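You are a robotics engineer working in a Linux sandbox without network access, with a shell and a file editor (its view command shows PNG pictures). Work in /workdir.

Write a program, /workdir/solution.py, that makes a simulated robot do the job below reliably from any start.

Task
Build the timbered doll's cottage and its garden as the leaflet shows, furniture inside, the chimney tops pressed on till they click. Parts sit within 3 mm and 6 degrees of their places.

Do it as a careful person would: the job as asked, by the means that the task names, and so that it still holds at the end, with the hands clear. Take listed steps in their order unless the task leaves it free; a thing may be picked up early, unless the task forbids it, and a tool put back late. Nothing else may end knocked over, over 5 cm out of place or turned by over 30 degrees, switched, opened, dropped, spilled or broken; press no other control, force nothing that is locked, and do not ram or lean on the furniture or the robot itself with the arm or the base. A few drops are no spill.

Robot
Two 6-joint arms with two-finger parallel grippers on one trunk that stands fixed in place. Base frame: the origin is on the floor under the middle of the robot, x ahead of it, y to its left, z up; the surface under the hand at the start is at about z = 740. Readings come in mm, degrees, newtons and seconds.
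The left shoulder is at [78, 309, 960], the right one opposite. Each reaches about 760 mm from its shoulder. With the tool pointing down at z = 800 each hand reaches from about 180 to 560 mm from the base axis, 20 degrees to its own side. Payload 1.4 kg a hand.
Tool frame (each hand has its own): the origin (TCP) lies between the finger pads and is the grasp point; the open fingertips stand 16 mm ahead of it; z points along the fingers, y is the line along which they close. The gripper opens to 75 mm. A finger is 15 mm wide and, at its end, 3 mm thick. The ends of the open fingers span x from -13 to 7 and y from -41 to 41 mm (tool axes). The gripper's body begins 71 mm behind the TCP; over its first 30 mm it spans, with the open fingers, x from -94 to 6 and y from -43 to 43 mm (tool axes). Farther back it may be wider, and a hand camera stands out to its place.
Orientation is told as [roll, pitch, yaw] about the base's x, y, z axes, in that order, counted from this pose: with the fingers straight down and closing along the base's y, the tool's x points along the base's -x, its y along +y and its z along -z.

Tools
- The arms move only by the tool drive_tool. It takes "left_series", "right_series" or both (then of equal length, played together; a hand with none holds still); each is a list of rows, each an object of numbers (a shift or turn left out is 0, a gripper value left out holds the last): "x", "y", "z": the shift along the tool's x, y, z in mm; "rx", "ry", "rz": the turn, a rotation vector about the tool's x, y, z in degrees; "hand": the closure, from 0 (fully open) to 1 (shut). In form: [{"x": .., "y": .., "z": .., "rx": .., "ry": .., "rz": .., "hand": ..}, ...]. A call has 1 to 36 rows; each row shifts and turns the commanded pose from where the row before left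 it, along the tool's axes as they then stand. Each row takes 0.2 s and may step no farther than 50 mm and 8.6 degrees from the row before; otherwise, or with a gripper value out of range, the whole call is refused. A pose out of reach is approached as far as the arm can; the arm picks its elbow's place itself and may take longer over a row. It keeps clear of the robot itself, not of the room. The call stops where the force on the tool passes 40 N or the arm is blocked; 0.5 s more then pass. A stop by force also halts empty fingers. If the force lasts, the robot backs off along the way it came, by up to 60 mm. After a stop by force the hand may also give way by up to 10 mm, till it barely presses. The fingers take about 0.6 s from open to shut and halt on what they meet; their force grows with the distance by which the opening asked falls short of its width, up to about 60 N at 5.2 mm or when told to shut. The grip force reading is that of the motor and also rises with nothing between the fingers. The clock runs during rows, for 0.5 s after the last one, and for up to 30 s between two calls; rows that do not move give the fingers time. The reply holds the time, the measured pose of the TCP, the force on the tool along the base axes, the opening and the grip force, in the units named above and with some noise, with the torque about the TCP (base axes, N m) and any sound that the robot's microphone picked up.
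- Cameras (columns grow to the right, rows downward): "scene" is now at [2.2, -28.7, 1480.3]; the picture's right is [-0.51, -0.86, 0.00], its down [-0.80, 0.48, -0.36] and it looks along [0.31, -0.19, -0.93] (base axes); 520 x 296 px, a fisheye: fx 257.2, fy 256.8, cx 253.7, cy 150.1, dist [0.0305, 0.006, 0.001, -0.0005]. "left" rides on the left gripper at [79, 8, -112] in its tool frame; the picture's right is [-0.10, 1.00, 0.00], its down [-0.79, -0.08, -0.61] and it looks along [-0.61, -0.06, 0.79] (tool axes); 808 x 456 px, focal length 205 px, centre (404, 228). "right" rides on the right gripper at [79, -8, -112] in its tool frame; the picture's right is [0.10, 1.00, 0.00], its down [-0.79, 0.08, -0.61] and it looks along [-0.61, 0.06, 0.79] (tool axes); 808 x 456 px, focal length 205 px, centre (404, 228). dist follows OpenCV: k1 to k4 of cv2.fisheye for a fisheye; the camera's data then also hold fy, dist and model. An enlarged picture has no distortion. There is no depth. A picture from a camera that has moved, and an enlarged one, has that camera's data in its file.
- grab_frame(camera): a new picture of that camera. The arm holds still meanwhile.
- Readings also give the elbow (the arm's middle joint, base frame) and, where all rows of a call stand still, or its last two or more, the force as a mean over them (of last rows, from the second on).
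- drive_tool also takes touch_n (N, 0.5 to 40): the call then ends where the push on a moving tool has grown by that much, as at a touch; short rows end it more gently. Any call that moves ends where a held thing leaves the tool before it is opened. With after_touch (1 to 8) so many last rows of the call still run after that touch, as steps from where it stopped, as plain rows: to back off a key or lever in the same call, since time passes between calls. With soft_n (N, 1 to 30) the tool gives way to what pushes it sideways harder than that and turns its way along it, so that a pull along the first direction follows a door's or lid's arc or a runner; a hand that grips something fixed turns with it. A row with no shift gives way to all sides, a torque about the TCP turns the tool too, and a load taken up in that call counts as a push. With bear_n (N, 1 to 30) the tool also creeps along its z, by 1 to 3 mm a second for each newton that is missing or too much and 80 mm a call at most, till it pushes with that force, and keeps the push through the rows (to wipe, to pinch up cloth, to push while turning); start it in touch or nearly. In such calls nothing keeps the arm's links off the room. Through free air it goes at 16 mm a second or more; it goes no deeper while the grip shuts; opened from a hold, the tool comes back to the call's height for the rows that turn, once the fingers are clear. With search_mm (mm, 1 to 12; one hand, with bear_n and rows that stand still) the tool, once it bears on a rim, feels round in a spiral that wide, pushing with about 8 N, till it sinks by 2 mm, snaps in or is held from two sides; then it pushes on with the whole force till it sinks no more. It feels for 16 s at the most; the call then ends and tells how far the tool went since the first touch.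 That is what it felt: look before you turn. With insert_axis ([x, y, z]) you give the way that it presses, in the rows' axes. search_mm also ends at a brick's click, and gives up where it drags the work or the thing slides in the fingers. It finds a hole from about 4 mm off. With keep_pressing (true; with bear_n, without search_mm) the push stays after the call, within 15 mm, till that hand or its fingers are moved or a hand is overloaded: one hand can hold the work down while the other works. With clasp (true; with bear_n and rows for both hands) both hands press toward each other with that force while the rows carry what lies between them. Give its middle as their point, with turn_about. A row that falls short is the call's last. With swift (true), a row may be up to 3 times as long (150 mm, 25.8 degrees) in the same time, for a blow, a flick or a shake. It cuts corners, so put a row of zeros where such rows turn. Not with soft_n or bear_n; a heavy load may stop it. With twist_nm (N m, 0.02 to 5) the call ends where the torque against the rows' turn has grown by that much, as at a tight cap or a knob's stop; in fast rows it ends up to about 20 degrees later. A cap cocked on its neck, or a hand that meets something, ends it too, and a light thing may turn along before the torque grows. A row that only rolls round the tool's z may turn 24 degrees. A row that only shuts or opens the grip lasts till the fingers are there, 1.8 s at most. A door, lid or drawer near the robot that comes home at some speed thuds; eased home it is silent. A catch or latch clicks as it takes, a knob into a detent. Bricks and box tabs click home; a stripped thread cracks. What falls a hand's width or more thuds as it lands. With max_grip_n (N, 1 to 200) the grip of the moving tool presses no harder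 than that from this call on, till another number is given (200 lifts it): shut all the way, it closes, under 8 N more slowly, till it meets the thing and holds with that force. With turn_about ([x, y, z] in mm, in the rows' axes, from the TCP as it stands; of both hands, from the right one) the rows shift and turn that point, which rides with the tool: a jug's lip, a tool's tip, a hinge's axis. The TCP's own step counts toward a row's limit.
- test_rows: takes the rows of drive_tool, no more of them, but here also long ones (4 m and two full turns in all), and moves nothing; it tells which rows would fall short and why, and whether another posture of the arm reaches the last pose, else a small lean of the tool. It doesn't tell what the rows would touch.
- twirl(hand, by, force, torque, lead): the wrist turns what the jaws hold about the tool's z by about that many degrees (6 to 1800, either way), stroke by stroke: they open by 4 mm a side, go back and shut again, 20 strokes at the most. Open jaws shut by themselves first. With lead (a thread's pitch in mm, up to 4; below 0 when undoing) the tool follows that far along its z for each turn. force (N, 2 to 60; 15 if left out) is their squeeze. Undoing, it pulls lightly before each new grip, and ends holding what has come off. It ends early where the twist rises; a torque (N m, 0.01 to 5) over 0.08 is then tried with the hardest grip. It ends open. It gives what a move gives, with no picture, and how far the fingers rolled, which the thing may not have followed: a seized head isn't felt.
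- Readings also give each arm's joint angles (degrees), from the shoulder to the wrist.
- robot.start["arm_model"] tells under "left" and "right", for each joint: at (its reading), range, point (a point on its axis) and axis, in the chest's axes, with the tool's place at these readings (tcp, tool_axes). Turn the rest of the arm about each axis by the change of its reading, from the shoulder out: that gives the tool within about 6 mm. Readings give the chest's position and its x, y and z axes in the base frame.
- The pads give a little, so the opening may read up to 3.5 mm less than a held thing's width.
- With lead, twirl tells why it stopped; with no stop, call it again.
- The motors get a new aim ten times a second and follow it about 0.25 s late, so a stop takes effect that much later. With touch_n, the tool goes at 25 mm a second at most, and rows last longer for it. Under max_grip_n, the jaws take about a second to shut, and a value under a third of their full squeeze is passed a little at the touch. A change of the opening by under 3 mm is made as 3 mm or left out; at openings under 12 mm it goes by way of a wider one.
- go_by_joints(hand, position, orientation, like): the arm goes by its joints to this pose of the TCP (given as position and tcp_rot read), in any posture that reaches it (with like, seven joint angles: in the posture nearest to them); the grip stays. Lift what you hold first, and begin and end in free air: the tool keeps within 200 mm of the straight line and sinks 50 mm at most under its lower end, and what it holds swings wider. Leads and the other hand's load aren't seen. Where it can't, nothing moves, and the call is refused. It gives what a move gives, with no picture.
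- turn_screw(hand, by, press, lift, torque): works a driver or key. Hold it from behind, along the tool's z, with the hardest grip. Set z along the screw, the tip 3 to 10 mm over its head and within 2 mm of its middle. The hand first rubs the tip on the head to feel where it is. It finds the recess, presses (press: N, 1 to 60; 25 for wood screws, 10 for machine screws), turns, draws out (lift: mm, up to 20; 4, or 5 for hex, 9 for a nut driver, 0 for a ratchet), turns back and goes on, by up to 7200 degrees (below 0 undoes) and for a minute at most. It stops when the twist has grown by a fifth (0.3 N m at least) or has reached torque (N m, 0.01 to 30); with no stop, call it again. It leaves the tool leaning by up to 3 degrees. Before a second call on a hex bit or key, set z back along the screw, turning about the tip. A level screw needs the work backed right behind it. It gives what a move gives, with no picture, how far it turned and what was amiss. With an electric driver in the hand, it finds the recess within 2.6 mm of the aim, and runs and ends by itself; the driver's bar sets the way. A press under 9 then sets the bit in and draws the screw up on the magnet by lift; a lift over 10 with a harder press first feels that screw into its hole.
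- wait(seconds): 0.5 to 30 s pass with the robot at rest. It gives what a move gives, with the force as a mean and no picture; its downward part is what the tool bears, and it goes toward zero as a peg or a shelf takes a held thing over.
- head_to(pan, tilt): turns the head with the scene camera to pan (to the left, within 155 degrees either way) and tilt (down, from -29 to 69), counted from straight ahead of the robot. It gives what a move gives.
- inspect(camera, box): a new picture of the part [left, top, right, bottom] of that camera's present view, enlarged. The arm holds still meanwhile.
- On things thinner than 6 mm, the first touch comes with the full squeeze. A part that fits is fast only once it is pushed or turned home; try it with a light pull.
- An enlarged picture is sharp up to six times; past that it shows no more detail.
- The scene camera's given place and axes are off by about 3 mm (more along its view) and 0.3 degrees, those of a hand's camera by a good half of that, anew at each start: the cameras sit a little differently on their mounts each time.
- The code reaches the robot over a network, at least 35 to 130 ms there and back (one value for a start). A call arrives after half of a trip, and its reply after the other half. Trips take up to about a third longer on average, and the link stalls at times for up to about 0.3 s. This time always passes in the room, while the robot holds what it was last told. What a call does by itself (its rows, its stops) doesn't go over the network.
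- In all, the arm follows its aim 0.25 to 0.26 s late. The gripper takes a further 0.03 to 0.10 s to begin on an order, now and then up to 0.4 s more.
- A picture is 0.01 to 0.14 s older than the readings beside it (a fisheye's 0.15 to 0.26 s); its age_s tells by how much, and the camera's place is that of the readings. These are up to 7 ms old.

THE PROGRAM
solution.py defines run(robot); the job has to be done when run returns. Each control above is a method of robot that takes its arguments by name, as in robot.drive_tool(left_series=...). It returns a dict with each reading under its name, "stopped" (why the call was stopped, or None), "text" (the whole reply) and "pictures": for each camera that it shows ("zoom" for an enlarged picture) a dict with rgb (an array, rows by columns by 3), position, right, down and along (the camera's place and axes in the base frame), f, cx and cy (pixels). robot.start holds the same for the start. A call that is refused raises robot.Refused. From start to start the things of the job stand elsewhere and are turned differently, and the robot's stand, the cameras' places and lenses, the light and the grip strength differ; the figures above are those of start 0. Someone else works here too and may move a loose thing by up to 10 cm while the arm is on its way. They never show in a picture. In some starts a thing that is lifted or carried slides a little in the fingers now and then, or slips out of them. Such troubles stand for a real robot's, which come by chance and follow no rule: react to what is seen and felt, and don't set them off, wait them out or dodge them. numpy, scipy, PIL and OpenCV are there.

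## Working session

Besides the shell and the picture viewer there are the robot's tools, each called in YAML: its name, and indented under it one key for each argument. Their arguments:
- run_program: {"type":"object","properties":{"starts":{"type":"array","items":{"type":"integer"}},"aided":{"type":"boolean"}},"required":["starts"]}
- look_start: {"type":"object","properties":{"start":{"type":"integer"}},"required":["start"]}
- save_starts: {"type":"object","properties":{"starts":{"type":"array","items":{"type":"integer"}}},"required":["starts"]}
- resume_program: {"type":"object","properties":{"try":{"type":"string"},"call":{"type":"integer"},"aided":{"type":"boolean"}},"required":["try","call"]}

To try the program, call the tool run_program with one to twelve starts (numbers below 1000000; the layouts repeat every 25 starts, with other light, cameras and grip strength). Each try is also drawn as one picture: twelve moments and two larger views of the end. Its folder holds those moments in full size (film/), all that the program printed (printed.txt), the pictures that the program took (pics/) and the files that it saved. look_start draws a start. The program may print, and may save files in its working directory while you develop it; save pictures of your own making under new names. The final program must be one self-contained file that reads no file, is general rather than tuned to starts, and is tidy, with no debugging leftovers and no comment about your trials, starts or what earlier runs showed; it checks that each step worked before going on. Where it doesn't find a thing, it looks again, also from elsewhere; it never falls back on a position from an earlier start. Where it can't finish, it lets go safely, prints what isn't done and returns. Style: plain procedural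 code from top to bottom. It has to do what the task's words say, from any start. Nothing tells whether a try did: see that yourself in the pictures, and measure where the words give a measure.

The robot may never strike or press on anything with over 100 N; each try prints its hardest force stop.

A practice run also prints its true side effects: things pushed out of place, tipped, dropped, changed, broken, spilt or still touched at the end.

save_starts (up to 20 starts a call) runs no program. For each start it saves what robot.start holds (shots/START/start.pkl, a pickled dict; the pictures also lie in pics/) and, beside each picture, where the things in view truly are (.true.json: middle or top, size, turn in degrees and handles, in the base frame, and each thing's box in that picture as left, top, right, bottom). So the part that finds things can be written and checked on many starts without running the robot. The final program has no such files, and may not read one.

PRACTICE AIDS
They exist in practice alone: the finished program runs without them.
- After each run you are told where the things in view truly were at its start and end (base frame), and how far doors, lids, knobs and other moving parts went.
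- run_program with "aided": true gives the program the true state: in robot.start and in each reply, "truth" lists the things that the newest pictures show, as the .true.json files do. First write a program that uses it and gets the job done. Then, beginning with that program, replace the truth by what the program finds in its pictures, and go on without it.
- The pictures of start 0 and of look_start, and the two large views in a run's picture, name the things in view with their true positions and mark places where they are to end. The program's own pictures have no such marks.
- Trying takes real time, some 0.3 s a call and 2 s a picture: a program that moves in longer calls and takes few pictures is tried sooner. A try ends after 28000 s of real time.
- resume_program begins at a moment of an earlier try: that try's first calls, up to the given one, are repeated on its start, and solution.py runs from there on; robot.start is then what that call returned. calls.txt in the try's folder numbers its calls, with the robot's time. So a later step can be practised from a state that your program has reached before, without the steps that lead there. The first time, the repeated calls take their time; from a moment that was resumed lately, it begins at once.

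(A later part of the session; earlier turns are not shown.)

```bash
cd /workdir; grep -n "" runs/062_start157/moves.txt | sed -n 1,5p; awk 'NR>=1' runs/062_start157/moves.txt | grep -n -E "^ *(16[0-9]|17[0-9]|18[0-2]) " | cut -c1-260
```

```text
1:1 4.8 left 21 [-319.05  421.09  228.41] q [-38.59  -9.32 113.48  75.7   90.3   -8.33] dq [ 0.02 -0.4  -0.02  0.56 -0.31 -0.24] lag [-1.34 -2.03  1.62] F [1.9 1.4 1.3] w 74.9
2:2 8.8 right 17 [-318.54 -420.92  230.25] q [-38.55  -9.41 113.12  76.    90.2   -8.41] dq [-0.   -0.26  0.31  0.25 -0.2  -0.14] lag [-1.64  1.91 -0.22] F [2.2 1.  1.1] w 74.9
3:7 15.6 left 21 [-127.89  137.27  220.9 ] q [21.57 16.39 97.94 32.82 78.2  88.32] dq [ 0.27  0.58 -0.52 -0.73 -0.52  0.56] lag [ 2.76 -4.99  1.25] F [-2.7  1.  -1.7] w 74.9
4:8 LOOK left f 205 found 0.90 [3.51 5.38 1.27] [-0.05  1.22  1.7 ] sd [0.73 0.63 0.36]
5:9 LOOK left f 497 found 0.92 [ 0.21 -0.3   0.72] [0.06 0.08 0.04] sd [0.29 0.32 0.24]
136:160 LOOK left f 205 found 0.91 [0.54 0.24 0.31] [-0.04  0.14 -0.07] sd [0.19 0.32 0.46]
137:161 LOOK left f 632 found 0.90 [ 0.53 -0.94 -1.52] [-0.16 -0.11 -0.09] sd [0.18 0.24 0.26]
138:162 316.7 left 21 [-231.25   97.9    97.46] q [ 54.12  31.48  97.51  44.51 130.    85.69] dq [ 0.34  0.68 -0.19  0.02  0.98  0.5 ] lag [ 0.39 -0.23 -2.55] F [-0.2  2.6  1. ] w 17.8
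139:163 LOOK left f 205 found 0.87 [-0.22 -0.09  0.09] [-0.01  0.05 -0.01] sd [0.16 0.32 0.33]
140:164 LOOK left f 540 found 0.84 [ 0.02 -0.84 -0.23] [0.12 0.02 0.1 ] sd [0.1  0.22 0.33]
141:165 327.9 left 29 [-390.78  496.8   228.77] q [-38.2   -9.31 113.22  75.84  90.27  -8.06] dq [-0.37 -0.41  0.24  0.42 -0.27 -0.51] lag [-2.72 -1.12  0.62] F [1.9 0.  0.7] w 17.8
142:166 333.5 right 25 [-229.74   75.79   94.9 ] q [ 42.18  21.32 113.53  13.21  74.1  -25.3 ] dq [ 0.29  0.33 -0.02 -0.3  -0.41 -0.47] lag [-1.63  2.59 -1.6 ] F [-1.8 -1.2 -0.1] w 22.4
143:167 335.5 right 7 [-233.2    73.29   72.13] q [ 42.24  24.95 113.26  12.82  73.98 -25.4 ] dq [ 0.22  0.41  0.26  0.1  -0.29 -0.38] lag [-3.82 -0.44 -4.16] F [1.1 0.1 1.4] w 22.4
144:168 LOOK right f 205 found 0.86 [-0.73 -0.06  0.05] [ 0.19  0.01 -0.03] sd [0.22 0.26 0.29]
145:169 LOOK right f 205 found 0.87 [-0.44 -0.03 -0.04] [ 0.11  0.   -0.  ] sd [0.23 0.26 0.29]
146:170 LOOK right f 926 found 0.87 [ 0.78  0.2  -1.67] [0.56 0.32 0.02] sd [0.49 0.26 0.25]
147:171 339.3 right 7 [-238.7    77.95   57.62] q [ 43.13  27.23 113.52  11.11  73.79 -25.48] dq [ 0.29  0.73 -0.42 -0.57  0.08  0.26] lag [ 0.69  3.56 -2.31] F [-1.7 -2.7  1.6] w 22.1
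148:172 341.1 right 6 [-210.96   97.26   56.23] q [ 43.49  30.18 111.     5.01  76.51 -24.79] dq [ 0.83  1.69  0.53  2.34 -2.04  0.68] lag [-22.18  -3.58 -18.27] F [ 1.9 -1.   4.2] w 22.4
149:173 343.5 right 9 [-217.12   88.82   50.44] q [ 42.9   31.04 109.73   9.21  76.38 -25.  ] dq [ 0.86  2.01 -0.06  1.67 -3.52  0.51] lag [-21.46   3.26 -15.22] F [-0.5 -4.   4.3] w 22.4
150:174 345.7 right 8 [-217.8    93.9    50.07] q [ 42.81  31.42 109.54   8.43  74.68 -24.99] dq [ 0.94  2.32  0.01  2.39 -3.16  0.56] lag [-24.39  -0.04 -18.69] F [ 0.  -3.4  4.7] w 22.4
151:175 347.8 right 8 [-244.94   87.12   28.67] q [ 43.7   33.65 110.46  11.12  71.42 -24.68] dq [ 0.14  0.5  -0.8   0.01 -0.21  0.32] lag [1.3  3.83 0.18] F [-1.8 -2.4  1.3] w 22.4
152:176 348.6 right 1 [-244.94   87.2    28.68] q [ 43.71  33.66 110.45  11.12  71.41 -24.68] dq [ 0.13  0.49 -0.79  0.02 -0.21  0.32] lag [1.31 3.75 0.17] F [-1.4 -1.6  1.1] w 22.4
153:177 350.6 right 7 [-253.39   78.39   54.57] q [ 42.68  28.51 111.63  15.83  69.7  -25.99] dq [-0.27 -1.11 -0.11  1.21 -0.12 -0.11] lag [ 0.2  -1.98  6.84] F [-0.5 -0.8 -1.2] w 22.4
154:178 356.4 right 26 [-390.01 -331.64  226.61] q [-38.48  -9.02 113.5   75.42  89.58  -8.99] dq [-0.07 -0.64 -0.08  0.83  0.42  0.43] lag [-3.45  1.3   2.82] F [ 0.4 -0.9  1. ] w 22.4
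155:180 363.5 left 22 [-194.32  139.87   74.37] q [ 20.41  27.62 122.84  -6.08  56.7   32.01] dq [-0.01  0.43  0.03 -0.24 -0.39  0.01] lag [-1.06 -0.45 -2.04] F [-0.4  1.1  1.1] w 17.8
156:181 LOOK left f 205 found 0.90 [0.04 0.39 0.68] [ 0.04  0.15 -0.08] sd [0.19 0.33 0.48]
157:182 LOOK left f 642 found 0.89 [ 0.19 -0.82 -1.27] [-0.09 -0.13 -0.1 ] sd [0.17 0.26 0.26]
```

```bash
cd /workdir; cat src/i_work.py
```

```text
# ---------------------------------------------------------------------------
# Taking, passing and fitting parts
# ---------------------------------------------------------------------------

FIRM, MILD, LIGHT = 200, 22, 8  # limits of the grip's force
LOOSE = 19.0  # a rise of the hand after which a part is out of its slot, even if the pads have crept


def nearest_variant(kind, T, like):
    """The pose that puts a part where T does and is most like the pose like."""
    if not kind["turns"]:
        R = T[:3, :3].T @ like[:3, :3]
        return T @ flat_pose(0, 0, 0, np.degrees(np.arctan2(R[1, 0] - R[0, 1], R[0, 0] + R[1, 1])))
    return min(variants(kind, T), key=lambda variant: gap(variant, like)[1])


def foot_errors(kind, T, goal):
    """How far the corners of a part's underside are beside their places at the most, and how far above them."""
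    points = kind["shape"]["points"]
    foot = box_corners(points[points[:, 2] < 3].min(0), points[points[:, 2] < 3].max(0)) * [1, 1, 0] * bool(kind["turns"])
    errors = apply(T, foot) - apply(goal, foot)
    return np.linalg.norm(errors[:, :2], axis=1).max(), errors[:, 2].max()


def opening_for(job, part, hand, tool, width):
    """How wide the fingers may be opened around a part without meeting anything, be it beneath them or beside them."""
    around = surroundings(job, hand, [part])
    rooms = {extra: np.array([clearance(around, finger_points(shifted(tool, up * Z), width + extra), 3) for up in (0, 2.5)])
             for extra in (12, 9, 6)}
    return next(width + extra for extra, room in rooms.items() if (room > rooms[6] - 0.3).all())


def holds(job, part):
    return job["arms"][part["hand"]]["width"] > max(part["width"] - 4.5, 0.6)


def note_held(job, part, hand, leg, tool):
    """Notes that a hand has shut on a part, having aimed for the pose tool."""
    slide = twist_between(np.eye(4), inverse(tool) @ tool_of(job["arms"][hand])) * [1, 0, 1, 0, 1, 0]
    job["arms"][hand]["held"] = part
    part.update({"hand": hand, "T": None, "in hand": inverse(leg["G"] @ nudged(np.eye(4), slide)), "width": leg["width"],
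                 "pad": leg["pad"], "expected": leg["expected"], "likeness": 0.7})


def note_free(job, part, T):
    part.update({"seen at": part_pose(job, part)[:3, 3], "T": T, "examined": False})
    job["arms"][part["hand"]]["held"], part["hand"] = None, None


def close_on(job, hand, tool, width, newtons=FIRM, slant=0):
    """Slides the open fingers over a part to the true pose tool, and shuts them; tells whether they hold it."""
    arm, job["handled"] = job["arms"][hand], True
    approach(job, hand, backed(tool, BACK_OFF + 6), backed(tool, 20))
    for tolerance in (1.2, 1.5, 1.8, 4):
        error = approach(job, hand, backed(tool, 16), tool)
        DEBUG("   close_on", error[:3], np.degrees(error[3:]))
        if "out of reach" in job["reply"]["text"] and np.linalg.norm(error[:3]) > 3:
            break
        if np.linalg.norm(error[:3]) < tolerance:
            set_opening(job, hand, 0, max_grip_n=newtons)
            DEBUG("   grip", arm["width"], width, job["reply"][hand + "_grasp_force"])
            return max(width - 4.5, 0.6) < arm["width"] < width + 2 + slant / 2
    return False


def lift(job, hand, rise, **options):
    """Raises the tool straight up, and then further from the shoulder."""
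    arm, tool = job["arms"][hand], tool_of(job["arms"][hand])
    aims = aims_through(arm, line(tool, shifted(tool, rise * Z), 7)) if rise else [arm["aim"]]
    q = solve_joints(arm, aims[-1])[0]
    drive(job, hand, aims + eased(arm, q, q - [0, 3.5, 0, 0, 0, 0], 30), still=0, **options)


def withdraw(job, hand, opening):
    """Opens the fingers and draws them back."""
    tool = tool_of(job["arms"][hand])
    set_opening(job, hand, opening)
    glide(job, hand, line(tool, shifted(backed(tool, BACK_OFF), 3 * Z), 7))


def grasp(job, part, leg):
    """Shuts a hand on a part, unless a last look shows that it does not lie as was thought; tells whether it is held."""
    hand, kind, thought = leg["hand"], KINDS[part["kind"]], part["T"]
    slant = abs(leg["lean"] + leg["skew"])
    opening = opening_for(job, part, hand, leg["tool"], leg["width"] + abs(leg["lean"]) / 3 + abs(leg["skew"]) / 2)
    part["tried"].append((hand, leg["tool"]))
    arrive(job, hand, backed(leg["tool"], BACK_OFF), opening)
    take_stock(job, hand, corners_of(kind, thought, 90), part)
    view, bodies = look(job, hand, corners_of(kind, thought, 8)), scenery(job, [part])
    T, _, found = fit_near(kind, [view], bodies, thought, spread((1.5, 1.5, 0.5), (1, 1, 2.5)))
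    DEBUG("   last look %.2f" % found, twist_between(thought, T)[:3], np.degrees(twist_between(thought, T)[3:]))
    DEBUG_view(view, bodies, dict(part, T=T), "take")
    if not is_there(kind, T, [view], bodies, found) or gap(T, thought)[0] > 5 or gap(T, thought)[1] > 8:
        part["doubted"] = not part["doubted"]
        if part["doubted"]:
            part["examined"] = False
            return False
        # It has just been found there again, so this camera is at fault.
        T = thought
    part.update({"T": T, "doubted": False})
    # Slanted pads would wrench a part that stands in a slot, so they hold it lightly till it is out.
    tool = T @ inverse(thought) @ leg["tool"]
    if not close_on(job, hand, tool, leg["width"], LIGHT if leg["lean"] else MILD if slant else FIRM, slant):
        part["examined"] = False
        withdraw(job, hand, opening)
        return False
    note_held(job, part, hand, leg, tool)
    return True


def work_loose(job, hand):
    """Pulls gently at a part that slanted pads may have wedged in its slot, and sways it; tells whether it has come out."""
    arm = job["arms"][hand]
    start, risen = tool_of(arm), [0]
    across = unit(start[:3, 1] * [1, 1, 0])
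    while risen[-1] < LOOSE and (len(risen) < 12 or risen[-1] > risen[-6] + 1):
        sway, pull = min(0.6 + 0.4 * len(risen), 4), np.clip(1.5 + 0.15 * len(risen), 2.5, 3.5)
        forces = [pull * Z + sway * np.sin(angle) * across for angle in np.linspace(0, 2 * np.pi, 13)[1:]]
        drive(job, hand, [aim_for(arm, shifted(start, risen[-1] * Z), force, -1) for force in forces], still=0)
        risen.append(tool_of(arm)[2, 3] - start[2, 3])
        DEBUG("   swayed", sway, tool_of(arm)[:3, 3] - start[:3, 3], arm["width"])
    return risen[-1] >= LOOSE


def take(job, part, leg):
    if not grasp(job, part, leg):
        return
    hand, slant = leg["hand"], leg["lean"] or leg["skew"]
    free = not slant or work_loose(job, hand)
    if free:
        lift(job, hand, rise_at(part, part_pose(job, part)) - LOOSE * bool(slant))
    if not free or slant and is_astray(job["arms"][hand], 35, 8):
        let_go(job, part)
    elif slant:
        set_opening(job, hand, 0, max_grip_n=FIRM)
        DEBUG("   tightened", job["arms"][hand]["width"], job["reply"][hand + "_grasp_force"])


def nudge(job, part):
    """Pushes a part that cannot be gripped where it lies towards a better place."""
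    hand = nearer_hand(job, part["T"][1, 3])
    plan = plan_nudge(job, part, hand)
    if plan is None:
        raise Mishap(f"the {part['kind']} cannot be got at")
    tool, shift = plan
    DEBUG(part["kind"], "nudge", hand, part["T"][:3, 3], shift, tool[:3, 2])
    arrive(job, hand, shifted(tool, 30 * Z), 0)
    for _ in range(3):
        approach(job, hand, shifted(tool, 34 * Z), shifted(tool, 14 * Z), 0.7)
    approach(job, hand, shifted(tool, 18 * Z), tool)
    part.update({"T": shifted(part["T"], shift / 2), "examined": False})
    job["handled"] = True
    glide(job, hand, line(tool, shifted(tool, shift), 5))
    DEBUG("   nudged", (tool_of(job["arms"][hand]) - tool)[:3, 3], job["arms"][hand]["force"])
    lift(job, hand, 30)


def find_in_hand(job, part, views, bodies):
    """Where a part that has slid or swung between the pads may be now."""
    kind, pinch, dice = KINDS[part["kind"]], tool_of(job["arms"][part["hand"]]) @ pose(9 * Z), job["dice"]
    views = [weigh(view, bodies, 4) for view in views]

    def vary(trials, step):
        moves = np.tile(np.eye(4), (len(trials), 1, 1))
        moves[:, :3, :3] = Rotation.from_rotvec(dice.normal(0, 0.25 * step, (len(trials), 1)) * Y).as_matrix()
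        moves[:, [0, 2], 3] = dice.normal(0, 3.5 * step, (len(trials), 2))
        return pinch @ moves @ inverse(pinch) @ trials

    seeds = vary(np.tile(part_pose(job, part), (1500, 1, 1)), 2.5)
    return climb(seeds, lambda trials: support_for(kind, trials, views)[0], vary)[0][0]


def is_pinched(job, part, T):
    """Whether a part at T would have anything between the pads."""
    x, y, z = apply(inverse(tool_of(job["arms"][part["hand"]])) @ T, KINDS[part["kind"]]["skin"]).T
    between = y[(np.abs(z) < 16) & (x < FINGER_FRONT) & (x > np.interp(z, *np.array(FINGER)[::-1, :2].T))]
    return len(between) > 0 and abs(between.max() + between.min()) < 5


def measure_held(job, part, hands, points=np.zeros((0, 3))):
    """Finds how a held part sits in the hand, from views that also take in points; returns the views."""
    kind, T = KINDS[part["kind"]], part_pose(job, part)
    if not holds(job, part):
        raise Mishap(f"the {part['kind']} has slipped out")
    views, bodies = [look(job, hand, np.r_[corners_of(kind, T), points]) for hand in hands], scenery(job, [part])
    seen, cov, found = fit_near(kind, views, bodies, T, spread(2, 2))
    if found < 0.8 * part["likeness"] or not is_there(kind, seen, views, bodies, found):
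        wider = [look(job, hand, np.r_[corners_of(kind, T, 25), points]) for hand in hands]
        guess = fit_part(kind, wider, bodies, find_in_hand(job, part, wider, bodies), spread(2, 3), (14, 8, 5, 3))[0]
        again = fit_part(kind, views, bodies, guess, spread(2, 2), (8, 5, 3, 2))
        DEBUG("   searched in hand %.2f -> %.2f" % (found, again[2]), gap(seen, again[0]))
        if again[2] > max(found + 0.1, 0.45) and is_pinched(job, part, again[0]) and is_there(kind, again[0], views, bodies, again[2]):
            seen, cov, found = again
    DEBUG("   held %.2f" % found, ["%.2f" % v["found"] for v in views], twist_between(T, seen)[:3], np.degrees(twist_between(T, seen)[3:]), "sd", np.sqrt(np.diag(cov))[:3])
    DEBUG_view(views, bodies, dict(part, T=seen), "held")
    if found < 0.3:
        raise Mishap(f"the {part['kind']} cannot be made out in the hand")
    part.update({"in hand": inverse(tool_of(job["arms"][part["hand"]])) @ seen, "likeness": found})
    return views


def let_go(job, part):
    hand = part["hand"]
    relax(job, hand)
    opening = opening_for(job, part, hand, tool_of(job["arms"][hand]), part["width"])
    note_free(job, part, part_pose(job, part))
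    withdraw(job, hand, opening)


def stand_up(job, part, lean, hands):
    """Loosens the grip on a panel that leans in the mouths of its grooves, and tips it upright by its top so that it slides down."""
    hand, kind, T = part["hand"], KINDS[part["kind"]], part_pose(job, part)
    arm, goal = job["arms"][hand], nearest_variant(kind, part["goal"], T)
    slack, (_, end, top) = 4 + 10 * np.tan(np.radians(abs(lean) + 8)), kind["shape"]["points"].max(0)
    pads = apply(inverse(part["in hand"]), FINGER_SKIN[FINGER_SKIN[:, 2] > -16] * [1, 0, 1])
    tip = min(pads, key=lambda point: point[2] + 100 * (abs(point[1]) > end - 3))
    rise = max(top - 16 - tip[2], 0)
    tool, push = shifted(tool_of(arm), rise * T[:3, 2]), -unit(T[:3, 2] * [1, 1, 0])
    wrist = apply(tool, WRIST)
    axis = np.cross(apply(T, tip + rise * Z) - wrist, push)

    def swung(start, distance):
        return turned(start, turn(axis, np.degrees(distance / np.linalg.norm(axis))), wrist)

    relax(job, hand)
    note_free(job, part, T)
    set_opening(job, hand, part["width"] + 2 * slack)
    if rise > 4:
        glide(job, hand, line(tool_of(arm), tool, 4))
    for further in (-1, 2, 5):
        glide(job, hand, line(tool_of(arm), swung(tool, (tip[2] + rise) * np.sin(np.radians(abs(lean))) + slack + further), 1.5), still=4)
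        # The finger may have pinned it part way down.
        relax(job, hand)
        glide(job, hand, line(tool_of(arm), swung(tool_of(arm), -5), 2), still=2)
        views = [look(job, watcher, corners_of(kind, goal, 8)) for watcher in hands]
        seen, _, found = fit_part(kind, views, scenery(job, [part]), goal, spread(1, 1), (5, 3, 2))
        DEBUG("   nudged", further, "found %.2f" % found, gap(seen, goal), "tip", tip, "rise %.0f" % rise)
        if found > 0.55 and gap(seen, goal)[0] < 2:
            break
    withdraw(job, hand, part["width"] + 2 * slack + 3)


def set_down(job, part, leg, blindly=False):
    """Puts a held part on the mat, to be taken anew."""
    hand = part["hand"]
    arm = job["arms"][hand]
    arrive(job, hand, shifted(leg["tool"], 18 * Z))
    if not blindly:
        measure_held(job, part, [hand])
    tool = leg["T"] @ inverse(part["in hand"])
    if gap(tool, leg["tool"])[0] > 6 or gap(tool, leg["tool"])[1] > 8:
        return
    approach(job, hand, shifted(tool, 24 * Z), shifted(tool, 6 * Z))
    drive(job, hand, [aim_for(arm, T) for T in line(shifted(tool, 6 * Z), tool, 3)] + [aim_for(arm, tool, -2 * Z)])
    let_go(job, part)
    part["T"] = leg["T"]
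    lift(job, hand, 0)


def hand_over(job, part, leg):
    """Passes a held part to the other hand."""
    giver, taker = part["hand"], other_hand(part["hand"])
    thought, width = part["in hand"], part["width"]
    park(job, taker)
    travel(job, giver, joints_for(job["arms"][giver], leg["T"] @ inverse(thought)))
    grip = leg["turn"] @ leg["G"]
    travel(job, taker, joints_for(job["arms"][taker], backed(part_pose(job, part) @ grip, STAND_OFF)), leg["width"] + 12)
    approach(job, taker, backed(part_pose(job, part) @ grip, STAND_OFF - 3), backed(part_pose(job, part) @ grip, 45), 0.9)
    measure_held(job, part, [taker, giver])
    if gap(thought, part["in hand"])[0] > 4 or gap(thought, part["in hand"])[1] > 6:
        return
    tool = part_pose(job, part) @ grip
    if not close_on(job, taker, tool, leg["width"]):
        withdraw(job, taker, leg["width"] + 12)
        return
    job["arms"][giver]["held"] = None
    note_held(job, part, taker, leg, tool)
    withdraw(job, giver, width + 12)
    glide(job, giver, line(tool_of(job["arms"][giver]), backed(tool_of(job["arms"][giver]), 30), 15), still=0)
    park(job, giver)


def call_watcher(job, hand, part, points):
    """Brings the other hand's camera to see a part, by points, from another side than a hand's own; returns the hands that see.

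    A turned part shows well enough from straight across, where the fingers hide less of it.
    """
    helper, arm = other_hand(hand), job["arms"][hand]
    own = unit(((tool_of(arm) @ arm["mount"])[:3, 3] - points.mean(0)) * [1, 1, not KINDS[part["kind"]]["turns"]])
    return [hand] + [helper] * go_to_view(job, helper, points, lambda sides: 4 * (sides @ own) ** 2 + 2.5 * sides[:, 2] ** 2, subject=part)


def measure_bearer(job, part, views):
    """Measures how the part sits that is to take this one."""
    bearer = bearer_of(job, part)
    if bearer:
        T, _, found = fit_near(KINDS[bearer["kind"]], views, scenery(job, [bearer]), bearer["T"], spread(0.8, 0.5))
        DEBUG("   bearer %.2f" % found, twist_between(bearer["goal"], T)[:3], np.degrees(twist_between(bearer["goal"], T)[3:]))
        if found < 0.2 and bearer["kind"] == "chimney":
            bearer.update({"done": False, "examined": False})
            raise Mishap(f"the {bearer['kind']} is not in its place")
        bearer["T"] = T if found > 0.4 else bearer["T"]


def fit_in(job, part, leg):
    """Lowers a held part into its place, guided by the cameras, and lets it go."""
    hand, kind, depth = part["hand"], KINDS[part["kind"]], part["depth"]
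    arm, lean = job["arms"][hand], turn(np.cross(leg["tool"][:3, 1], Z), leg["lean"])

    def place(sunk):
        goal = nearest_variant(kind, goal_of(job, part), leg["T"])
        return pose(goal[:3, 3] + (depth - sunk) * Z, lean @ goal[:3, :3])

    def tool(sunk):
        return place(sunk) @ inverse(part["in hand"])

    def measure():
        measure_bearer(job, part, measure_held(job, part, hands, mouth))

    def errors(sunk):
        return foot_errors(kind, part_pose(job, part), place(sunk))

    def lower(start, end, newtons):
        aims = [aim_for(arm, T) for T in line(tool(start), tool(end), 4)]
        drive(job, hand, aims + [aim_for(arm, tool(end), -Z * newtons * share) for share in (0.5, 1)])
        DEBUG("   lowered to", end, "errors %.2f %.2f" % errors(end), arm["force"])

    planned, mouth = tool(0), corners_of(kind, place(0), 6) * [1, 1, 0] + (place(0)[2, 3] + 2) * Z
    part["tried"].append((hand, planned))
    arrive(job, hand, tool(-12))
    hands = call_watcher(job, hand, part, np.r_[mouth, corners_of(kind, place(-4), 0) if kind["turns"] else spots_on(kind, place(-12))])
    measure()
    if gap(planned, tool(0))[0] > 6 or gap(planned, tool(0))[1] > 7:
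        return
    first, loose = min(leg["sunk"], 8), leg["lean"] or part["kind"] == "pot"
    for attempt in range(12):
        for rehearsal in range(6):
            approach(job, hand, tool(-4 - RUN_UP), tool(-4))
            DEBUG("   hover %.2f %.2f" % errors(-4))
            if errors(-4)[0] < 0.5 + 0.1 * rehearsal and abs(errors(-4)[1]) < 3:
                break
        measure()
        DEBUG("   aligned %.2f %.2f" % errors(-4))
        if errors(-4)[0] < 0.9 + 0.05 * attempt:
            lower(-4, first, 1 if leg["lean"] else 3)
            if part["kind"] != "pot":
                measure()
            DEBUG("   entered %.2f %.2f" % errors(first))
            if errors(first)[1] < (first - 2.5 if loose else 1.3 + 0.25 * (first - 3)):
                break
    else:
        lift(job, hand, 15)
        raise Mishap(f"the {part['kind']} does not go in")
    if leg["sunk"] > first:
        lower(first, leg["sunk"], 3)
    if leg["lean"]:
        stand_up(job, part, leg["lean"], hands)
    else:
        let_go(job, part)
    check_placed(job, part, hands)
    lift(job, hand, 0)


def check_placed(job, part, hands):
    """Measures how a part that was let go sits, and marks it done if that is well."""
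    kind, bodies, left_at = KINDS[part["kind"]], scenery(job, [part]), part["T"]
    goal = nearest_variant(kind, goal_of(job, part), left_at)
    part.update({"T": goal, "examined": False})
    views = [look(job, hand, np.r_[corners_of(kind, goal, 8), corners_of(kind, left_at, 8)]) for hand in hands]
    T, _, found = fit_near(kind, views, bodies, goal, spread(2, 2))
    if found < 0.6:
        fits = [fit_part(kind, views, bodies, guess, spread(2, 2), (14, 8, 5, 3, 2)) for guess in line(goal, left_at, 6)]
        T, _, found = max(fits + [(T, None, found + 0.05)], key=lambda result: result[2])
    DEBUG("   placed %.2f off %.2f angle %.2f" % (found, *gap(T, nearest_variant(kind, goal, T))), T[:3, 3] - part["goal"][:3, 3])
    DEBUG_view(views, bodies, dict(part, T=T), "placed")
    if is_there(kind, T, views, bodies, found):
        part.update({"T": T, "examined": True})
        part["done"] = is_home(job, part)


def is_home(job, part):
    """Whether a part sits well in its place. A pot has to click first."""
    if part["T"] is None or part["kind"] == "pot" or not part["tried"]:
        return False
    off, angle = gap(part["T"], nearest_variant(KINDS[part["kind"]], goal_of(job, part), part["T"]))
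    # The chimney and its pots will share the roof's error.
    return angle < 3.5 and off < (min(1.3 + 0.15 * len(part["tried"]), 2.2) if part["kind"] == "roof" else 2)


def needs_pressing(job, part):
    """Whether a part is a pot that stands on its peg."""
    if part["kind"] != "pot" or part["hand"] or part["T"] is None:
        return False
    beside, above = foot_errors(KINDS["pot"], part["T"], goal_of(job, part))
    return beside < 2.5 and above < 5 and part["T"][2, 2] > 0.97


def pressing_grip(job, part):
    """The way to take a standing pot in which the arm is stiffest against a push down, or None."""
    kind, grounds, options = KINDS[part["kind"]], widened(ground_of(job, [part])), []
    grips = grips_of(kind)
    for hand, arm in job["arms"].items():
        for angle in range(0, 360, 15):
            # The fingers have to stay clear of the chimney's cap as the pot sinks.
            stance = stances(arm, grips, shifted(part["T"] @ flat_pose(0, 0, 0, angle), -4.5 * Z)[None], 25, grounds)
            stance["tool"] = pose(4.5 * Z) @ stance["tool"]
            cost = stance["cost"] + grips["cost"] + 2 * bad_luck(part, hand, stance["tool"])
            for k in np.argsort(cost)[:min(4, np.isfinite(cost).sum())]:
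                give = gap(aim_for(arm, stance["tool"][k]), aim_for(arm, stance["tool"][k], -10 * Z))[0] / 10
                options.append((cost[k] + 2 * give, {**some_of(stance, k), **some_of(grips, k), "hand": hand, "expected": -np.inf}))
    options.sort(key=lambda option: option[0])
    DEBUG("pot press", [(round(c, 1), leg["hand"], round(angle_between(leg["tool"][:3, 2], -Z))) for c, leg in options[:4]])
    return next((leg for _, leg in options if arm_fits(job, part, leg["hand"], leg["tool"])), None)


def bear_down(job, hand, tool, newtons):
    """Pushes straight down at a true pose and steers against drift; returns the tool's error.

    What the joints give behind their motors shows as a sinking that the tool does not share.
    Across the ridge, a chimney under load holds the tool in place by itself.
    """
    arm = job["arms"][hand]
    drive(job, hand, [aim_for(arm, tool, -Z * newtons)], still=0)
    give = twist_between(tool_of(arm), tool_of(arm, -Z * newtons))[:3]
    error = twist_between(tool_of(arm), tool)[:3]
    error -= np.clip(error[2] / give[2], 0, 1.3) * give
    arm["bias"][:2] += 0.7 * error[:2] * [newtons < 7, 1]
    DEBUG("   pressed", newtons, -error, "give", give, "bias", arm["bias"][:2], "F", arm["force"], job["clicks"])
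    return error


def measure_stack(job, hands):
    """Measures the roof and the chimney; returns how far the chimney leans across the ridge, and both have slid along it."""
    roof, chimney = stack = [part for part in job["parts"] if part["kind"] in ("roof", "chimney")]
    views = [look(job, hand, np.r_[corners_of(KINDS["roof"], roof["T"], 20), np.zeros((1, 3))]) for hand in hands]
    for part in stack:
        T, _, found = fit_near(KINDS[part["kind"]], views, scenery(job, [part]), part["T"], spread((1, 2, 0.4), 0.5))
        DEBUG("   stack", part["kind"], "%.2f" % found, ["%.2f" % v["found"] for v in views], twist_between(part["goal"], T)[:3], np.degrees(twist_between(part["goal"], T)[3:]))
        DEBUG_view(views, scenery(job, [part]), dict(part, T=T), "stack")
        part["T"] = T if found > 0.4 else part["T"]
    for pot in job["parts"]:
        if pot["clicked"] and not pot["hand"]:
            pot["T"] = goal_of(job, pot)
    return np.array([chimney["T"][0, 3] - roof["T"][0, 3], np.mean([part["T"][1, 3] - part["goal"][1, 3] for part in stack]), 0])


def face_stack(job, hand):
    """Brings a hand's camera to see the roof and the chimney from across the ridge; tells whether it could."""
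    return go_to_view(job, hand, box_corners((-45, -85, ROOF_Z), (45, 85, CAP_Z)), lambda sides: 4 * sides[:, 1] ** 2 + 2 * sides[:, 2] ** 2)


def press_on(job, part):
    """Presses a held pot down harder and harder till it clicks, and eases off again."""
    hand, clicks = part["hand"], job["clicks"]
    tool = tool_of(job["arms"][hand])
    try:
        for newtons in range(2, 30, 2):
            error = bear_down(job, hand, tool, newtons)
            if job["clicks"] > clicks or np.linalg.norm(error[:2]) > 6 or error[2] > 8:
                break
        for newtons in [*range(newtons - 3, 3, -3), 3, 2, 1]:
            bear_down(job, hand, tool, newtons)
    finally:
        part["clicked"] = job["clicks"] > clicks


def centre_stack(job, hand, hands):
    """With a pot in a hand's fingers, eases the chimney upright and the roof along its ridge into its place."""
    for _ in range(4):
        beside = measure_stack(job, hands)
        if np.abs(beside).max() < 1.1:
            break
        tool = shifted(tool_of(job["arms"][hand]), -np.clip(beside, -4, 4))
        any(np.abs(bear_down(job, hand, tool, 2)[:2]).max() < 0.45 for _ in range(6))


def stack_allowance(pot):
    """How far the roof and the chimney may be beside their places; it grows with the tries to better that."""
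    return min(1.3 + 0.12 * len(pot["tried"]), 2.3)


def press_home(job, part):
    """Takes hold of a pot on its peg, makes it click, and sets right what that has shifted."""
    leg = pressing_grip(job, part)
    if leg is None:
        raise Mishap("no way to press on the pot")
    if not grasp(job, part, leg):
        return
    hand, helper = leg["hand"], other_hand(leg["hand"])
    arm, hands = job["arms"][hand], [hand]
    bias = arm["bias"].copy()
    DEBUG_save(job, "held")
    try:
        if not part["clicked"]:
            press_on(job, part)
        hands += [helper] * face_stack(job, helper)
        centre_stack(job, hand, hands)
    except Mishap as mishap:
        print(f"pressing the pot: {mishap}")
    arm["bias"] = bias
    let_go(job, part)
    beside = measure_stack(job, hands)
    if part["clicked"]:
        part.update({"examined": True, "done": np.abs(beside).max() < stack_allowance(part)})
    else:
        check_placed(job, part, hands)
    lift(job, hand, 0)


def review_stack(job):
    """Checks that the work in the garden has not shifted the roof; if it has, returns a pot by which to set it right."""
    pot = min((part for part in job["parts"] if part["clicked"]), key=lambda part: part["rounds"])
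    follow_kit(job)
    for hand in HANDS:
        park(job, other_hand(hand))
        if face_stack(job, hand):
            pot["done"] = abs(measure_stack(job, [hand])[1]) < stack_allowance(pot) + 0.2
            break
    return None if pot["done"] else pot
```

```bash
cd /workdir; cat src/f_move.py; ls runs/062_start157 | head -30; grep -n -E "^ *(17[0-6])[ :.]" runs/062_start157/calls.txt | cut -c1-1500
```

```text
# ---------------------------------------------------------------------------
# Moving
# ---------------------------------------------------------------------------

STIFFNESS = np.array([80, 80, 80, 20, 10, 10.0])  # of the joints, in newton metres per radian
SHOULDER_FRICTION = np.array([0, 0.7, 0, 0, 0, 0])  # degrees by which that joint trails its command
FULL_OPENING = 75.0
RUN_UP = 18.0  # the way that the joints need to settle into a steady descent


class Mishap(Exception):
    """A step did not go as planned and has to be thought over."""


def note_reply(job, reply):
    for hand, arm in job["arms"].items():
        note_joints(arm, read_joints(arm, reply))
        arm["width"], arm["force"] = reply[hand + "_gripper_width"], np.array(reply[hand + "_force"])
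    job["reply"] = reply
    job["clicks"] += any(sound in reply["text"].lower() for sound in ("click", "snap"))


def is_astray(arm, mm, degrees):
    distance, angle = gap(arm["aim"], chain(arm, arm["q"])[0])
    return distance > mm or angle > degrees


def off_trunk(aim, width):
    """An aim, moved as little as need be to where the robot will let its hand go."""
    if trunk_room(aim[None], np.array([width]))[0] >= 3:
        return aim
    moved = np.array([shifted(aim, distance * way) for distance in range(1, 26) for way in (X, Z)])
    return next(iter(moved[trunk_room(moved, np.full(len(moved), width)) >= 3]), aim)


def drive(job, hand, aims, still=1, opening=None, **options):
    """Takes the commanded pose through the aims, which are poses as the robot reckons them."""
    arm = job["arms"][hand]
    aims = [off_trunk(aim, arm["width"]) for aim in aims]
    rows = rows_through(arm["aim"], aims) + [{"x": 0.0} for _ in range(still)]
    if opening is not None:
        rows[0]["hand"] = float(np.clip(1 - opening / FULL_OPENING, 0, 1))
    arm["aim"] = aims[-1] if aims else arm["aim"]
    for first in range(0, len(rows), 36):
        note_reply(job, job["robot"].drive_tool(**{hand + "_series": rows[first:first + 36]}, **options))
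        DEBUG_call(job, hand, len(rows))
        if job["reply"]["stopped"]:
            arm["aim"], arm["bias"] = chain(arm, arm["q"])[0], np.zeros(6)
            raise Mishap(f"the {hand} arm was stopped: {job['reply']['stopped']}")
        if "out of reach" in job["reply"]["text"] and (first + 36 < len(rows) or is_astray(arm, 9, 3)):
            arm["aim"], arm["bias"] = chain(arm, arm["q"])[0], np.zeros(6)
            raise Mishap(f"the {hand} arm fell short of its aim")


def set_opening(job, hand, opening, **options):
    drive(job, hand, [], opening=opening, **options)


def eased(arm, a, b, pace):
    """Aims from the angles a to b that start and end gently, at most pace millimetres apart."""
    count = int(1.5 * max(np.linalg.norm((b - a) * LEVERS) / pace, np.abs(b - a).max() / 8)) + 1
    return [chain(arm, a + (b - a) * (3 - 2 * s) * s * s)[0] for s in np.arange(1, count + 1) / count]


def room_around(job, hand):
    arm = job["arms"][hand]
    return arm_clearance(arm, surroundings(job, hand), arm["q"], arm["width"], TRAVEL_ROOM, load_of(arm))


def get_clear(job, hand):
    """Draws a hand that is close among things back or up, whichever way gives it the most room."""
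    arm, around, tool = job["arms"][hand], surroundings(job, hand), tool_of(job["arms"][hand])
    ways = [Z, -tool[:3, 2], unit(1.01 * Z - tool[:3, 2]), *unit(job["dice"].normal(0, 1, (12, 3)) + Z - tool[:3, 2])]
    steps = [joints_for(arm, shifted(tool, 35 * way)) - joints_for(arm, tool) for way in ways]
    steps += [np.array([0, -4.0, 0, 0, 0, 0]), 45 * unit((arm["park"] - arm["q"]) * LEVERS) / LEVERS]

    def room_along(step):
        rooms = np.array([arm_clearance(arm, around, arm["q"] + share * step, arm["width"], 20, load_of(arm))
                          for share in (0.1, 0.25, 0.5, 0.75, 1)])
        beyond = np.maximum(arm["range"][:, 0] + 2 - arm["q"] - step, arm["q"] + step + 2 - arm["range"][:, 1]).max() > 0
        return rooms.sum() + 8 * np.minimum(rooms - 1, 0).sum() - 1000 * beyond

    drive(job, hand, eased(arm, arm["q"], arm["q"] + max(steps, key=room_along) - SHOULDER_FRICTION, 14))


def travel(job, hand, goal, opening=None):
    """Takes the arm to the angles goal through free air."""
    arm = job["arms"][hand]
    if np.abs(goal - arm["q"]).max() < 2 and opening is None:
        return
    path = plan_path(job, hand, goal)
    if path is None and room_around(job, hand) < TRAVEL_ROOM:
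        get_clear(job, hand)
        path = plan_path(job, hand, goal)
    if path is None:
        raise Mishap(f"no clear way for the {hand} arm")
    path = [solve_joints(arm, arm["aim"])[0]] + path
    drive(job, hand, [T for a, b in zip(path, path[1:]) for T in eased(arm, a, b, 45 if arm["held"] else 70)], opening=opening)
    # The commanded pose is never told, and drifts from what the rows add up to: the readings draw it back.
    arm["aim"] = nudged(arm["aim"], 0.25 * twist_between(arm["aim"], chain(arm, arm["q"])[0]))
    arm["bias"] = np.zeros(6)


def park(job, hand):
    travel(job, hand, job["arms"][hand]["park"])


def make_room(job, hand, tool):
    """Parks the other arm, unless it is well out of the way of a hand that goes to tool."""
    arm, around = job["arms"][hand], obstacles(arm_bodies(job["arms"][other_hand(hand)]))
    goal = joints_for(arm, tool)
    passed = [goal - [0, 12, 0, 0, 0, 0]] + [goal + share * (arm["q"] - goal) for share in (0, 0.2, 0.4, 0.6)]
    if any(arm_clearance(arm, around, q, FULL_OPENING, 50, load_of(arm)) < 40 for q in passed):
        park(job, other_hand(hand))


def aim_for(arm, tool, force=(0, 0, 0), heading=1):
    """The aim that holds the tool at a true pose and pushes with force, given how the arm has lately trailed.

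    The heading is 1 if the shoulder sinks on the way there and -1 if it rises.
    """
    aim = nudged(chain(arm, joints_for(arm, tool) + heading * SHOULDER_FRICTION)[0], arm["bias"])
    if not np.any(force):
        return aim
    q = solve_joints(arm, aim)[0]
    return chain(arm, q + torques(arm, q, force) * (np.degrees(1 / STIFFNESS) + arm["errors"][SAG]))[0]


def aims_through(arm, tools):
    shoulder = np.r_[arm["q"][1], [joints_for(arm, T)[1] for T in tools]]
    headings = np.clip(np.diff(shoulder) / 0.15, -1, 1)
    return [aim_for(arm, T, heading=heading) for T, heading in zip(tools, headings)]


def glide(job, hand, tools, **options):
    """Moves the tool through true poses."""
    drive(job, hand, aims_through(job["arms"][hand], tools), **options)


def line(a, b, step):
    """Poses from a to b, about step millimetres apart."""
    twist = twist_between(a, b)
    count = int(np.linalg.norm(twist[:3]) / step + np.degrees(np.linalg.norm(twist[3:])) / 6) + 1
    return [nudged(a, twist * (k + 1) / count) for k in range(count)]


def approach(job, hand, start, tool, gain=0.6):
    """Goes to start and on to tool at an even pace; learns from how far it ends from there, and returns that twist."""
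    arm = job["arms"][hand]
    glide(job, hand, line(tool_of(arm), start, 10) + line(start, tool, 4.6))
    error = twist_between(tool_of(arm), tool)
    arm["bias"] = np.clip(arm["bias"] + gain * np.clip(error, -6, 6), *np.outer((-1, 1), [20] * 3 + [0.1] * 3))
    return error


def arrive(job, hand, tool, opening=None):
    """Takes the hand through free air to a true pose, coming down on it from above."""
    make_room(job, hand, tool)
    travel(job, hand, joints_for(job["arms"][hand], tool) - [0, 3, 0, 0, 0, 0], opening)
    approach(job, hand, shifted(tool, RUN_UP * Z), tool, 0.9)


def relax(job, hand):
    """Takes the strain off an arm by commanding the pose that it is in."""
    arm = job["arms"][hand]
    drive(job, hand, [chain(arm, arm["q"])[0]], still=0)


calls.txt
dbg
film
film.png
job104.pkl
job131.pkl
job155.pkl
job46.pkl
job85.pkl
log.txt
moves.txt
pics
printed.txt
solution.py
170:170 337.0 s inspect
171:171 339.3 s drive_tool
172:172 341.1 s drive_tool
173:173 343.5 s drive_tool
174:174 345.7 s drive_tool
175:175 347.8 s drive_tool
176:176 348.6 s drive_tool
```

```bash
cd /workdir; grep -n -i "fireplace\|close_on\|last look" runs/062_start157/log.txt | head -40 | cut -c1-220; cat src/d_arm.py
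```

```text
58:  85    found fireplace [-231.37   96.49   -0.03] [-0. -0.  1.] 76
73:  98    last look 0.91 [ 0.18  0.32 -0.37] [ 0.03 -0.04 -0.09]
74: 100    close_on [0.43 0.77 0.96] [ 0.17 -0.03  0.2 ]
75: 101    close_on [2.19 0.49 0.47] [ 0.15 -0.51  0.11]
76: 102    close_on [-0.6  -0.1   0.11] [ 0.17 -0.14  0.1 ]
92: 127    last look 1.00 [ 0.19  0.66 -0.28] [-0.04 -0.04  0.42]
93: 129    close_on [ 0.17 -0.04 -0.42] [-0.52  0.08  0.04]
114: 164    examined fireplace 2 (np.float64(0.5633466451557965), np.float64(0.20403935257714673))
115: 164 fireplace take right w16.0 tilt 30 lean 0 skew 0 total 1.0 at [-231.   96.   -0.] then goal tilt 30 lean 0 cost 0.3 sunk 4
116: 170    last look 0.67 [ 0.33  0.21 -0.18] [ 0.07  0.02 -0.36]
117: 172    close_on [-21.    -5.43 -14.12] [-1.64  4.74  0.85]
118: 173    close_on [-14.84   3.01  -8.33] [0.87 2.04 0.91]
119: 174    close_on [-14.16  -2.06  -7.96] [-0.61  1.41  0.25]
120: 175    close_on [12.98  4.72 13.44] [ 1.16 -4.96 -1.37]
125: 185    examined fireplace 2 lost
134: 198    found fireplace [-224.55  112.85    8.01] [-0.  1.  0.] 95
137: 204    examined fireplace 2 lost
174: 285    found fireplace [-225.06  112.49    6.96] [ 0.  1. -0.] 95
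177: 291    examined fireplace 2 lost
205: 372    found fireplace [-224.96  112.49    6.99] [0. 1. 0.] 95
208: 378    examined fireplace 2 lost
244: 459    found fireplace [-224.97  112.53    7.13] [ 0.  1. -0.] 95
247: 465    examined fireplace 2 lost
283: 548    found fireplace [-225.    112.53    7.  ] [-0.  1.  0.] 95
286: 554    examined fireplace 2 lost
319: 634    found fireplace [-224.59  112.84    7.99] [-0.  1.  0.] 95
322: 640    examined fireplace 2 lost
360: 721    found fireplace [-224.55  112.76    8.  ] [-0.  1.  0.] 95
363: 727    examined fireplace 2 lost
395: 808    found fireplace [-224.57  112.83    8.  ] [-0.  1.  0.] 95
398: 814    examined fireplace 2 lost
432: 895    found fireplace [-225.02  112.5     7.01] [0. 1. 0.] 95
435: 901    examined fireplace 2 lost
468: 981    found fireplace [-224.55  112.81    7.99] [-0.  1.  0.] 95
471: 987    examined fireplace 2 lost
# ---------------------------------------------------------------------------
# Arms: kinematics, and learning how the true hand differs from its readings
# ---------------------------------------------------------------------------

HANDS = ("left", "right")
JOINTS = [0, 1, 3, 4, 5, 6]
STRAIGHT_ELBOW = 38.0  # nearer to straight, the arm no longer follows its commands well
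# Unknowns of an arm: shift and tilt of its foot, and per joint its offset, sag and backlash,
# and the shift and turn of its camera on the mount.
FOOT, OFFSET, SAG, BACKLASH, MOUNT = (slice(k, k + 6) for k in range(0, 30, 6))
ARM_GUESS = np.r_[[0] * 12, 0, 0.04, 0.03, 0.35, 0.7, 0, 0.15, 0.04, 0.02, 0, 0.05, 0.04, [0] * 6]
ARM_DOUBT = np.r_[[12.0] * 3, [0.012] * 3, [2.0] * 6, 0.01, 0.03, 0.04, 0.15, 0.25, 0.01,
                  0.06, 0.03, 0.03, 0.03, 0.05, 0.05, [1.7] * 3, [0.003] * 3]
MODEL_NOISE = spread(0.3, 0.07)


def read_pose(reply, hand):
    R = Rotation.from_euler("xyz", reply[hand + "_tcp_rot"], degrees=True).as_matrix()
    return pose(reply[hand + "_position"], R @ DOWN)


def make_arm(start, hand):
    model = start["arm_model"][hand]
    chest = np.array([0.0, 0.0, np.round(start["chest position"][2])])
    u, _, vt = np.linalg.svd(np.array(model["tool_axes"]).T)
    arm = {"hand": hand, "at": np.array(model["at"])[JOINTS], "range": np.array(model["range"])[JOINTS],
           "points": np.array(model["point"])[JOINTS] + chest, "axes": unit(np.array(model["axis"])[JOINTS]),
           "tool": pose(model["tcp"] + chest, u @ vt)}
    arm.update(q=arm["at"].copy(), aim=arm["tool"], lean=np.zeros(6), kit=np.eye(4), held=None,
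               width=start[hand + "_gripper_width"], errors=ARM_GUESS.copy(), doubt=np.diag(ARM_DOUBT ** 2),
               mount=inverse(arm["tool"]) @ camera_pose(start["pictures"][hand]), bias=np.zeros(6), looked=np.zeros(6),
               lens=dict(make_view(start["pictures"][hand], None, []), image=None))
    square = np.array([0, 0, 90, 90, 90, 0.0])
    arm["tool"], arm["points"], arm["axes"] = chain(arm, square)
    arm["at"] = square
    return arm


def chain(arm, q):
    """The tool's pose and the joints' points and axes at the angles q, as the robot reckons them."""
    R, t = np.eye(3), np.zeros(3)
    points, axes = np.zeros((6, 3)), np.zeros((6, 3))
    for i, angle in enumerate(np.radians(q - arm["at"])):
        points[i], axes[i] = R @ arm["points"][i] + t, R @ arm["axes"][i]
        R = R @ rodrigues(arm["axes"][i] * angle)
        t = points[i] - R @ arm["points"][i]
    return pose(t, R) @ arm["tool"], points, axes


def reckoned(arm, q):
    """The tool's poses at many sets of angles, as the robot reckons them."""
    T = np.eye(4)
    for point, axis, angles in zip(arm["points"], arm["axes"], np.radians(q - arm["at"]).T):
        joint = np.tile(np.eye(4), (len(q), 1, 1))
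        joint[:, :3, :3] = Rotation.from_rotvec(np.outer(angles, axis)).as_matrix()
        T = T @ pose(point) @ joint @ pose(-point)
    return T @ arm["tool"]


def jacobian(point, points, axes):
    """The twist at a point per degree of each joint."""
    return np.radians(np.vstack([np.cross(axes, point - points).T, axes.T]))


def solve_joints(arm, T):
    """Joint angles for reckoned tool poses, elbow up, and how far the poses lie out of reach."""
    P, A = arm["points"], arm["axes"]
    whole = T @ inverse(arm["tool"])
    R = whole[..., :3, :3]
    wrist = R @ [P[5, 0], P[5, 1], P[4, 2]] + whole[..., :3, 3] - P[0]
    azimuth = np.arctan2(wrist[..., 1], wrist[..., 0])
    c, s = np.cos(azimuth)[..., None], np.sin(azimuth)[..., None]
    radial, across = c * R[..., 0, :] + s * R[..., 1, :], c * R[..., 1, :] - s * R[..., 0, :]
    pitch, swing = np.arctan2(radial[..., 2], R[..., 2, 2]), -np.arcsin(np.clip(across[..., 2], -1, 1))
    roll = np.arctan2(across[..., 0], across[..., 1])
    drop = P[3, 2] - P[4, 2]
    out = np.hypot(wrist[..., 0], wrist[..., 1]) + P[0, 0] + drop * np.sin(pitch) - P[1, 0]
    up = wrist[..., 2] + P[0, 2] + drop * np.cos(pitch) - P[1, 2]
    upper, fore = np.linalg.norm(P[2] - P[1]), np.linalg.norm(P[3] - P[2])
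    span = np.hypot(out, up)
    bend = np.arccos(np.clip((span ** 2 - upper ** 2 - fore ** 2) / (2 * upper * fore), -1, 1))
    shoulder = np.arctan2(out, up) - np.arctan2(fore * np.sin(bend), upper + fore * np.cos(bend))
    elbow = bend - np.arctan2(P[3, 0] - P[2, 0], P[3, 2] - P[2, 2])
    change = [azimuth * A[0, 2], shoulder, elbow, pitch - shoulder - elbow, swing * A[4, 0], roll * A[5, 2]]
    return arm["at"] + np.degrees(np.stack(change, -1)), span - upper - fore


def foot_of(arm, errors):
    return arm["kit"] @ turned(pose(errors[FOOT][:3]), rodrigues(errors[FOOT][3:]), arm["points"][0])


def true_chain(arm, q, lean, errors=None):
    """The tool's true pose in the kit's frame, with the joints' points, axes and loads."""
    errors = arm["errors"] if errors is None else errors
    T, P, A = chain(arm, q)
    weights = ((1, 12, P[1:3].mean(0)), (2, 10, P[2:4].mean(0)), (3, 6, P[4]), (5, 8, P[5] + 40 * T[:3, 2]))
    load = sum(newtons / 1000 * (np.cross(centre - P, -Z) * A).sum(1) * (np.arange(6) <= link)
               for link, newtons, centre in weights)
    T, P, A = chain(arm, q + errors[OFFSET] + errors[SAG] * load - errors[BACKLASH] * lean)
    foot = foot_of(arm, errors)
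    return foot @ T, apply(foot, P), A @ foot[:3, :3].T, load


def mount_of(arm, errors=None):
    return nudged(arm["mount"], (arm["errors"] if errors is None else errors)[MOUNT])


def camera_model(arm, q, errors):
    """The hand camera's true pose, and its derivative by the arm's unknowns."""
    T, P, A, load = true_chain(arm, q, arm["lean"], errors)
    camera = T @ mount_of(arm, errors)
    J = jacobian(camera[:3, 3], P, A)
    K, R, O = arm["kit"][:3, :3], T[:3, :3], np.zeros((3, 3))
    foot = np.block([[K, np.cross(K.T, camera[:3, 3] - P[0]).T], [O, K]])
    return camera, np.hstack([foot, J, J * load, -J * arm["lean"], np.block([[R, O], [O, R]])])


def learn_arm(arm, camera, cov, trusted):
    """A Kalman step: the camera was seen to be there. A surprise from a trusted view shakes the belief in the foot."""
    q, errors = arm["q"], arm["errors"]
    expected, H = camera_model(arm, q, errors)
    miss = twist_between(expected, camera)
    if trusted and miss @ np.linalg.solve(H @ arm["doubt"] @ H.T + cov, miss) > 25:
        arm["doubt"][:3, :3] += np.outer(miss[:3], miss[:3])
    for _ in range(3):
        expected, H = camera_model(arm, q, errors)
        gain = arm["doubt"] @ H.T @ np.linalg.inv(H @ arm["doubt"] @ H.T + cov)
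        errors = arm["errors"] + gain @ (twist_between(expected, camera) + H @ (errors - arm["errors"]))
    arm["errors"], arm["doubt"] = errors, arm["doubt"] - gain @ H @ arm["doubt"]


def rough_joints(arm, goals):
    """The readings at which the tool is near true poses, and a cost that is infinite out of reach."""
    q, beyond = solve_joints(arm, inverse(foot_of(arm, arm["errors"])) @ goals)
    q = q - arm["errors"][OFFSET]
    room = np.minimum(q - arm["range"][:, 0], arm["range"][:, 1] - q)
    room[..., 2] = np.minimum(room[..., 2], q[..., 2] - STRAIGHT_ELBOW)
    room[..., 4] -= 4
    cost = (np.clip(1 - (room - 6) / 16, 0, None) ** 2).sum(-1)
    return q, np.where((room.min(-1) > 6) & (beyond < 0), cost, np.inf)


def joints_for(arm, goal):
    """The readings at which the tool truly is at goal."""
    q = rough_joints(arm, goal)[0]
    return q - arm["errors"][SAG] * true_chain(arm, q, np.zeros(6))[3]


def torques(arm, q, force):
    T, P, A = chain(arm, q)
    return np.cross(A, T[:3, 3] - P) @ force / 1000


def tool_of(arm, force=None):
    """The tool's true pose. If it pushes with a force, the joints give behind their motors."""
    give = 0 if force is None else arm["errors"][SAG] * torques(arm, arm["q"], force)
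    return true_chain(arm, arm["q"] - give, arm["lean"])[0]


def note_joints(arm, q):
    arm["lean"] = np.clip(arm["lean"] + np.where(np.abs(q - arm["q"]) > 0.04, q - arm["q"], 0) / 0.15, -1, 1)
    arm["q"] = q


def read_joints(arm, reply):
    """The joint angles that best agree with all readings of a reply."""
    q = np.array(reply[arm["hand"] + "_joint angles"])[JOINTS]
    T, P, A = chain(arm, q)
    weight = np.r_[[1 / 0.12] * 3, [1 / 0.0012] * 3]
    J = np.vstack([jacobian(T[:3, 3], P, A) * weight[:, None], np.eye(6) / 0.05])
    miss = np.r_[twist_between(T, read_pose(reply, arm["hand"])) * weight, np.zeros(6)]
    return q + np.linalg.lstsq(J, miss, rcond=None)[0]


def rows_through(start, poses):
    """Rows of drive_tool that take the commanded pose from start through the poses."""
    rows = []
    for goal in poses:
        distance, angle = gap(start, goal)
        count = int(max(distance / 48, angle / 8.4)) + 1
        twist = twist_between(start, goal) / count
        for _ in range(count):
            local = np.r_[twist[:3] @ start[:3, :3], np.degrees(twist[3:] @ start[:3, :3])]
            rows.append(dict(zip(("x", "y", "z", "rx", "ry", "rz"), local.tolist())))
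            start = nudged(start, twist)
    return rows
```

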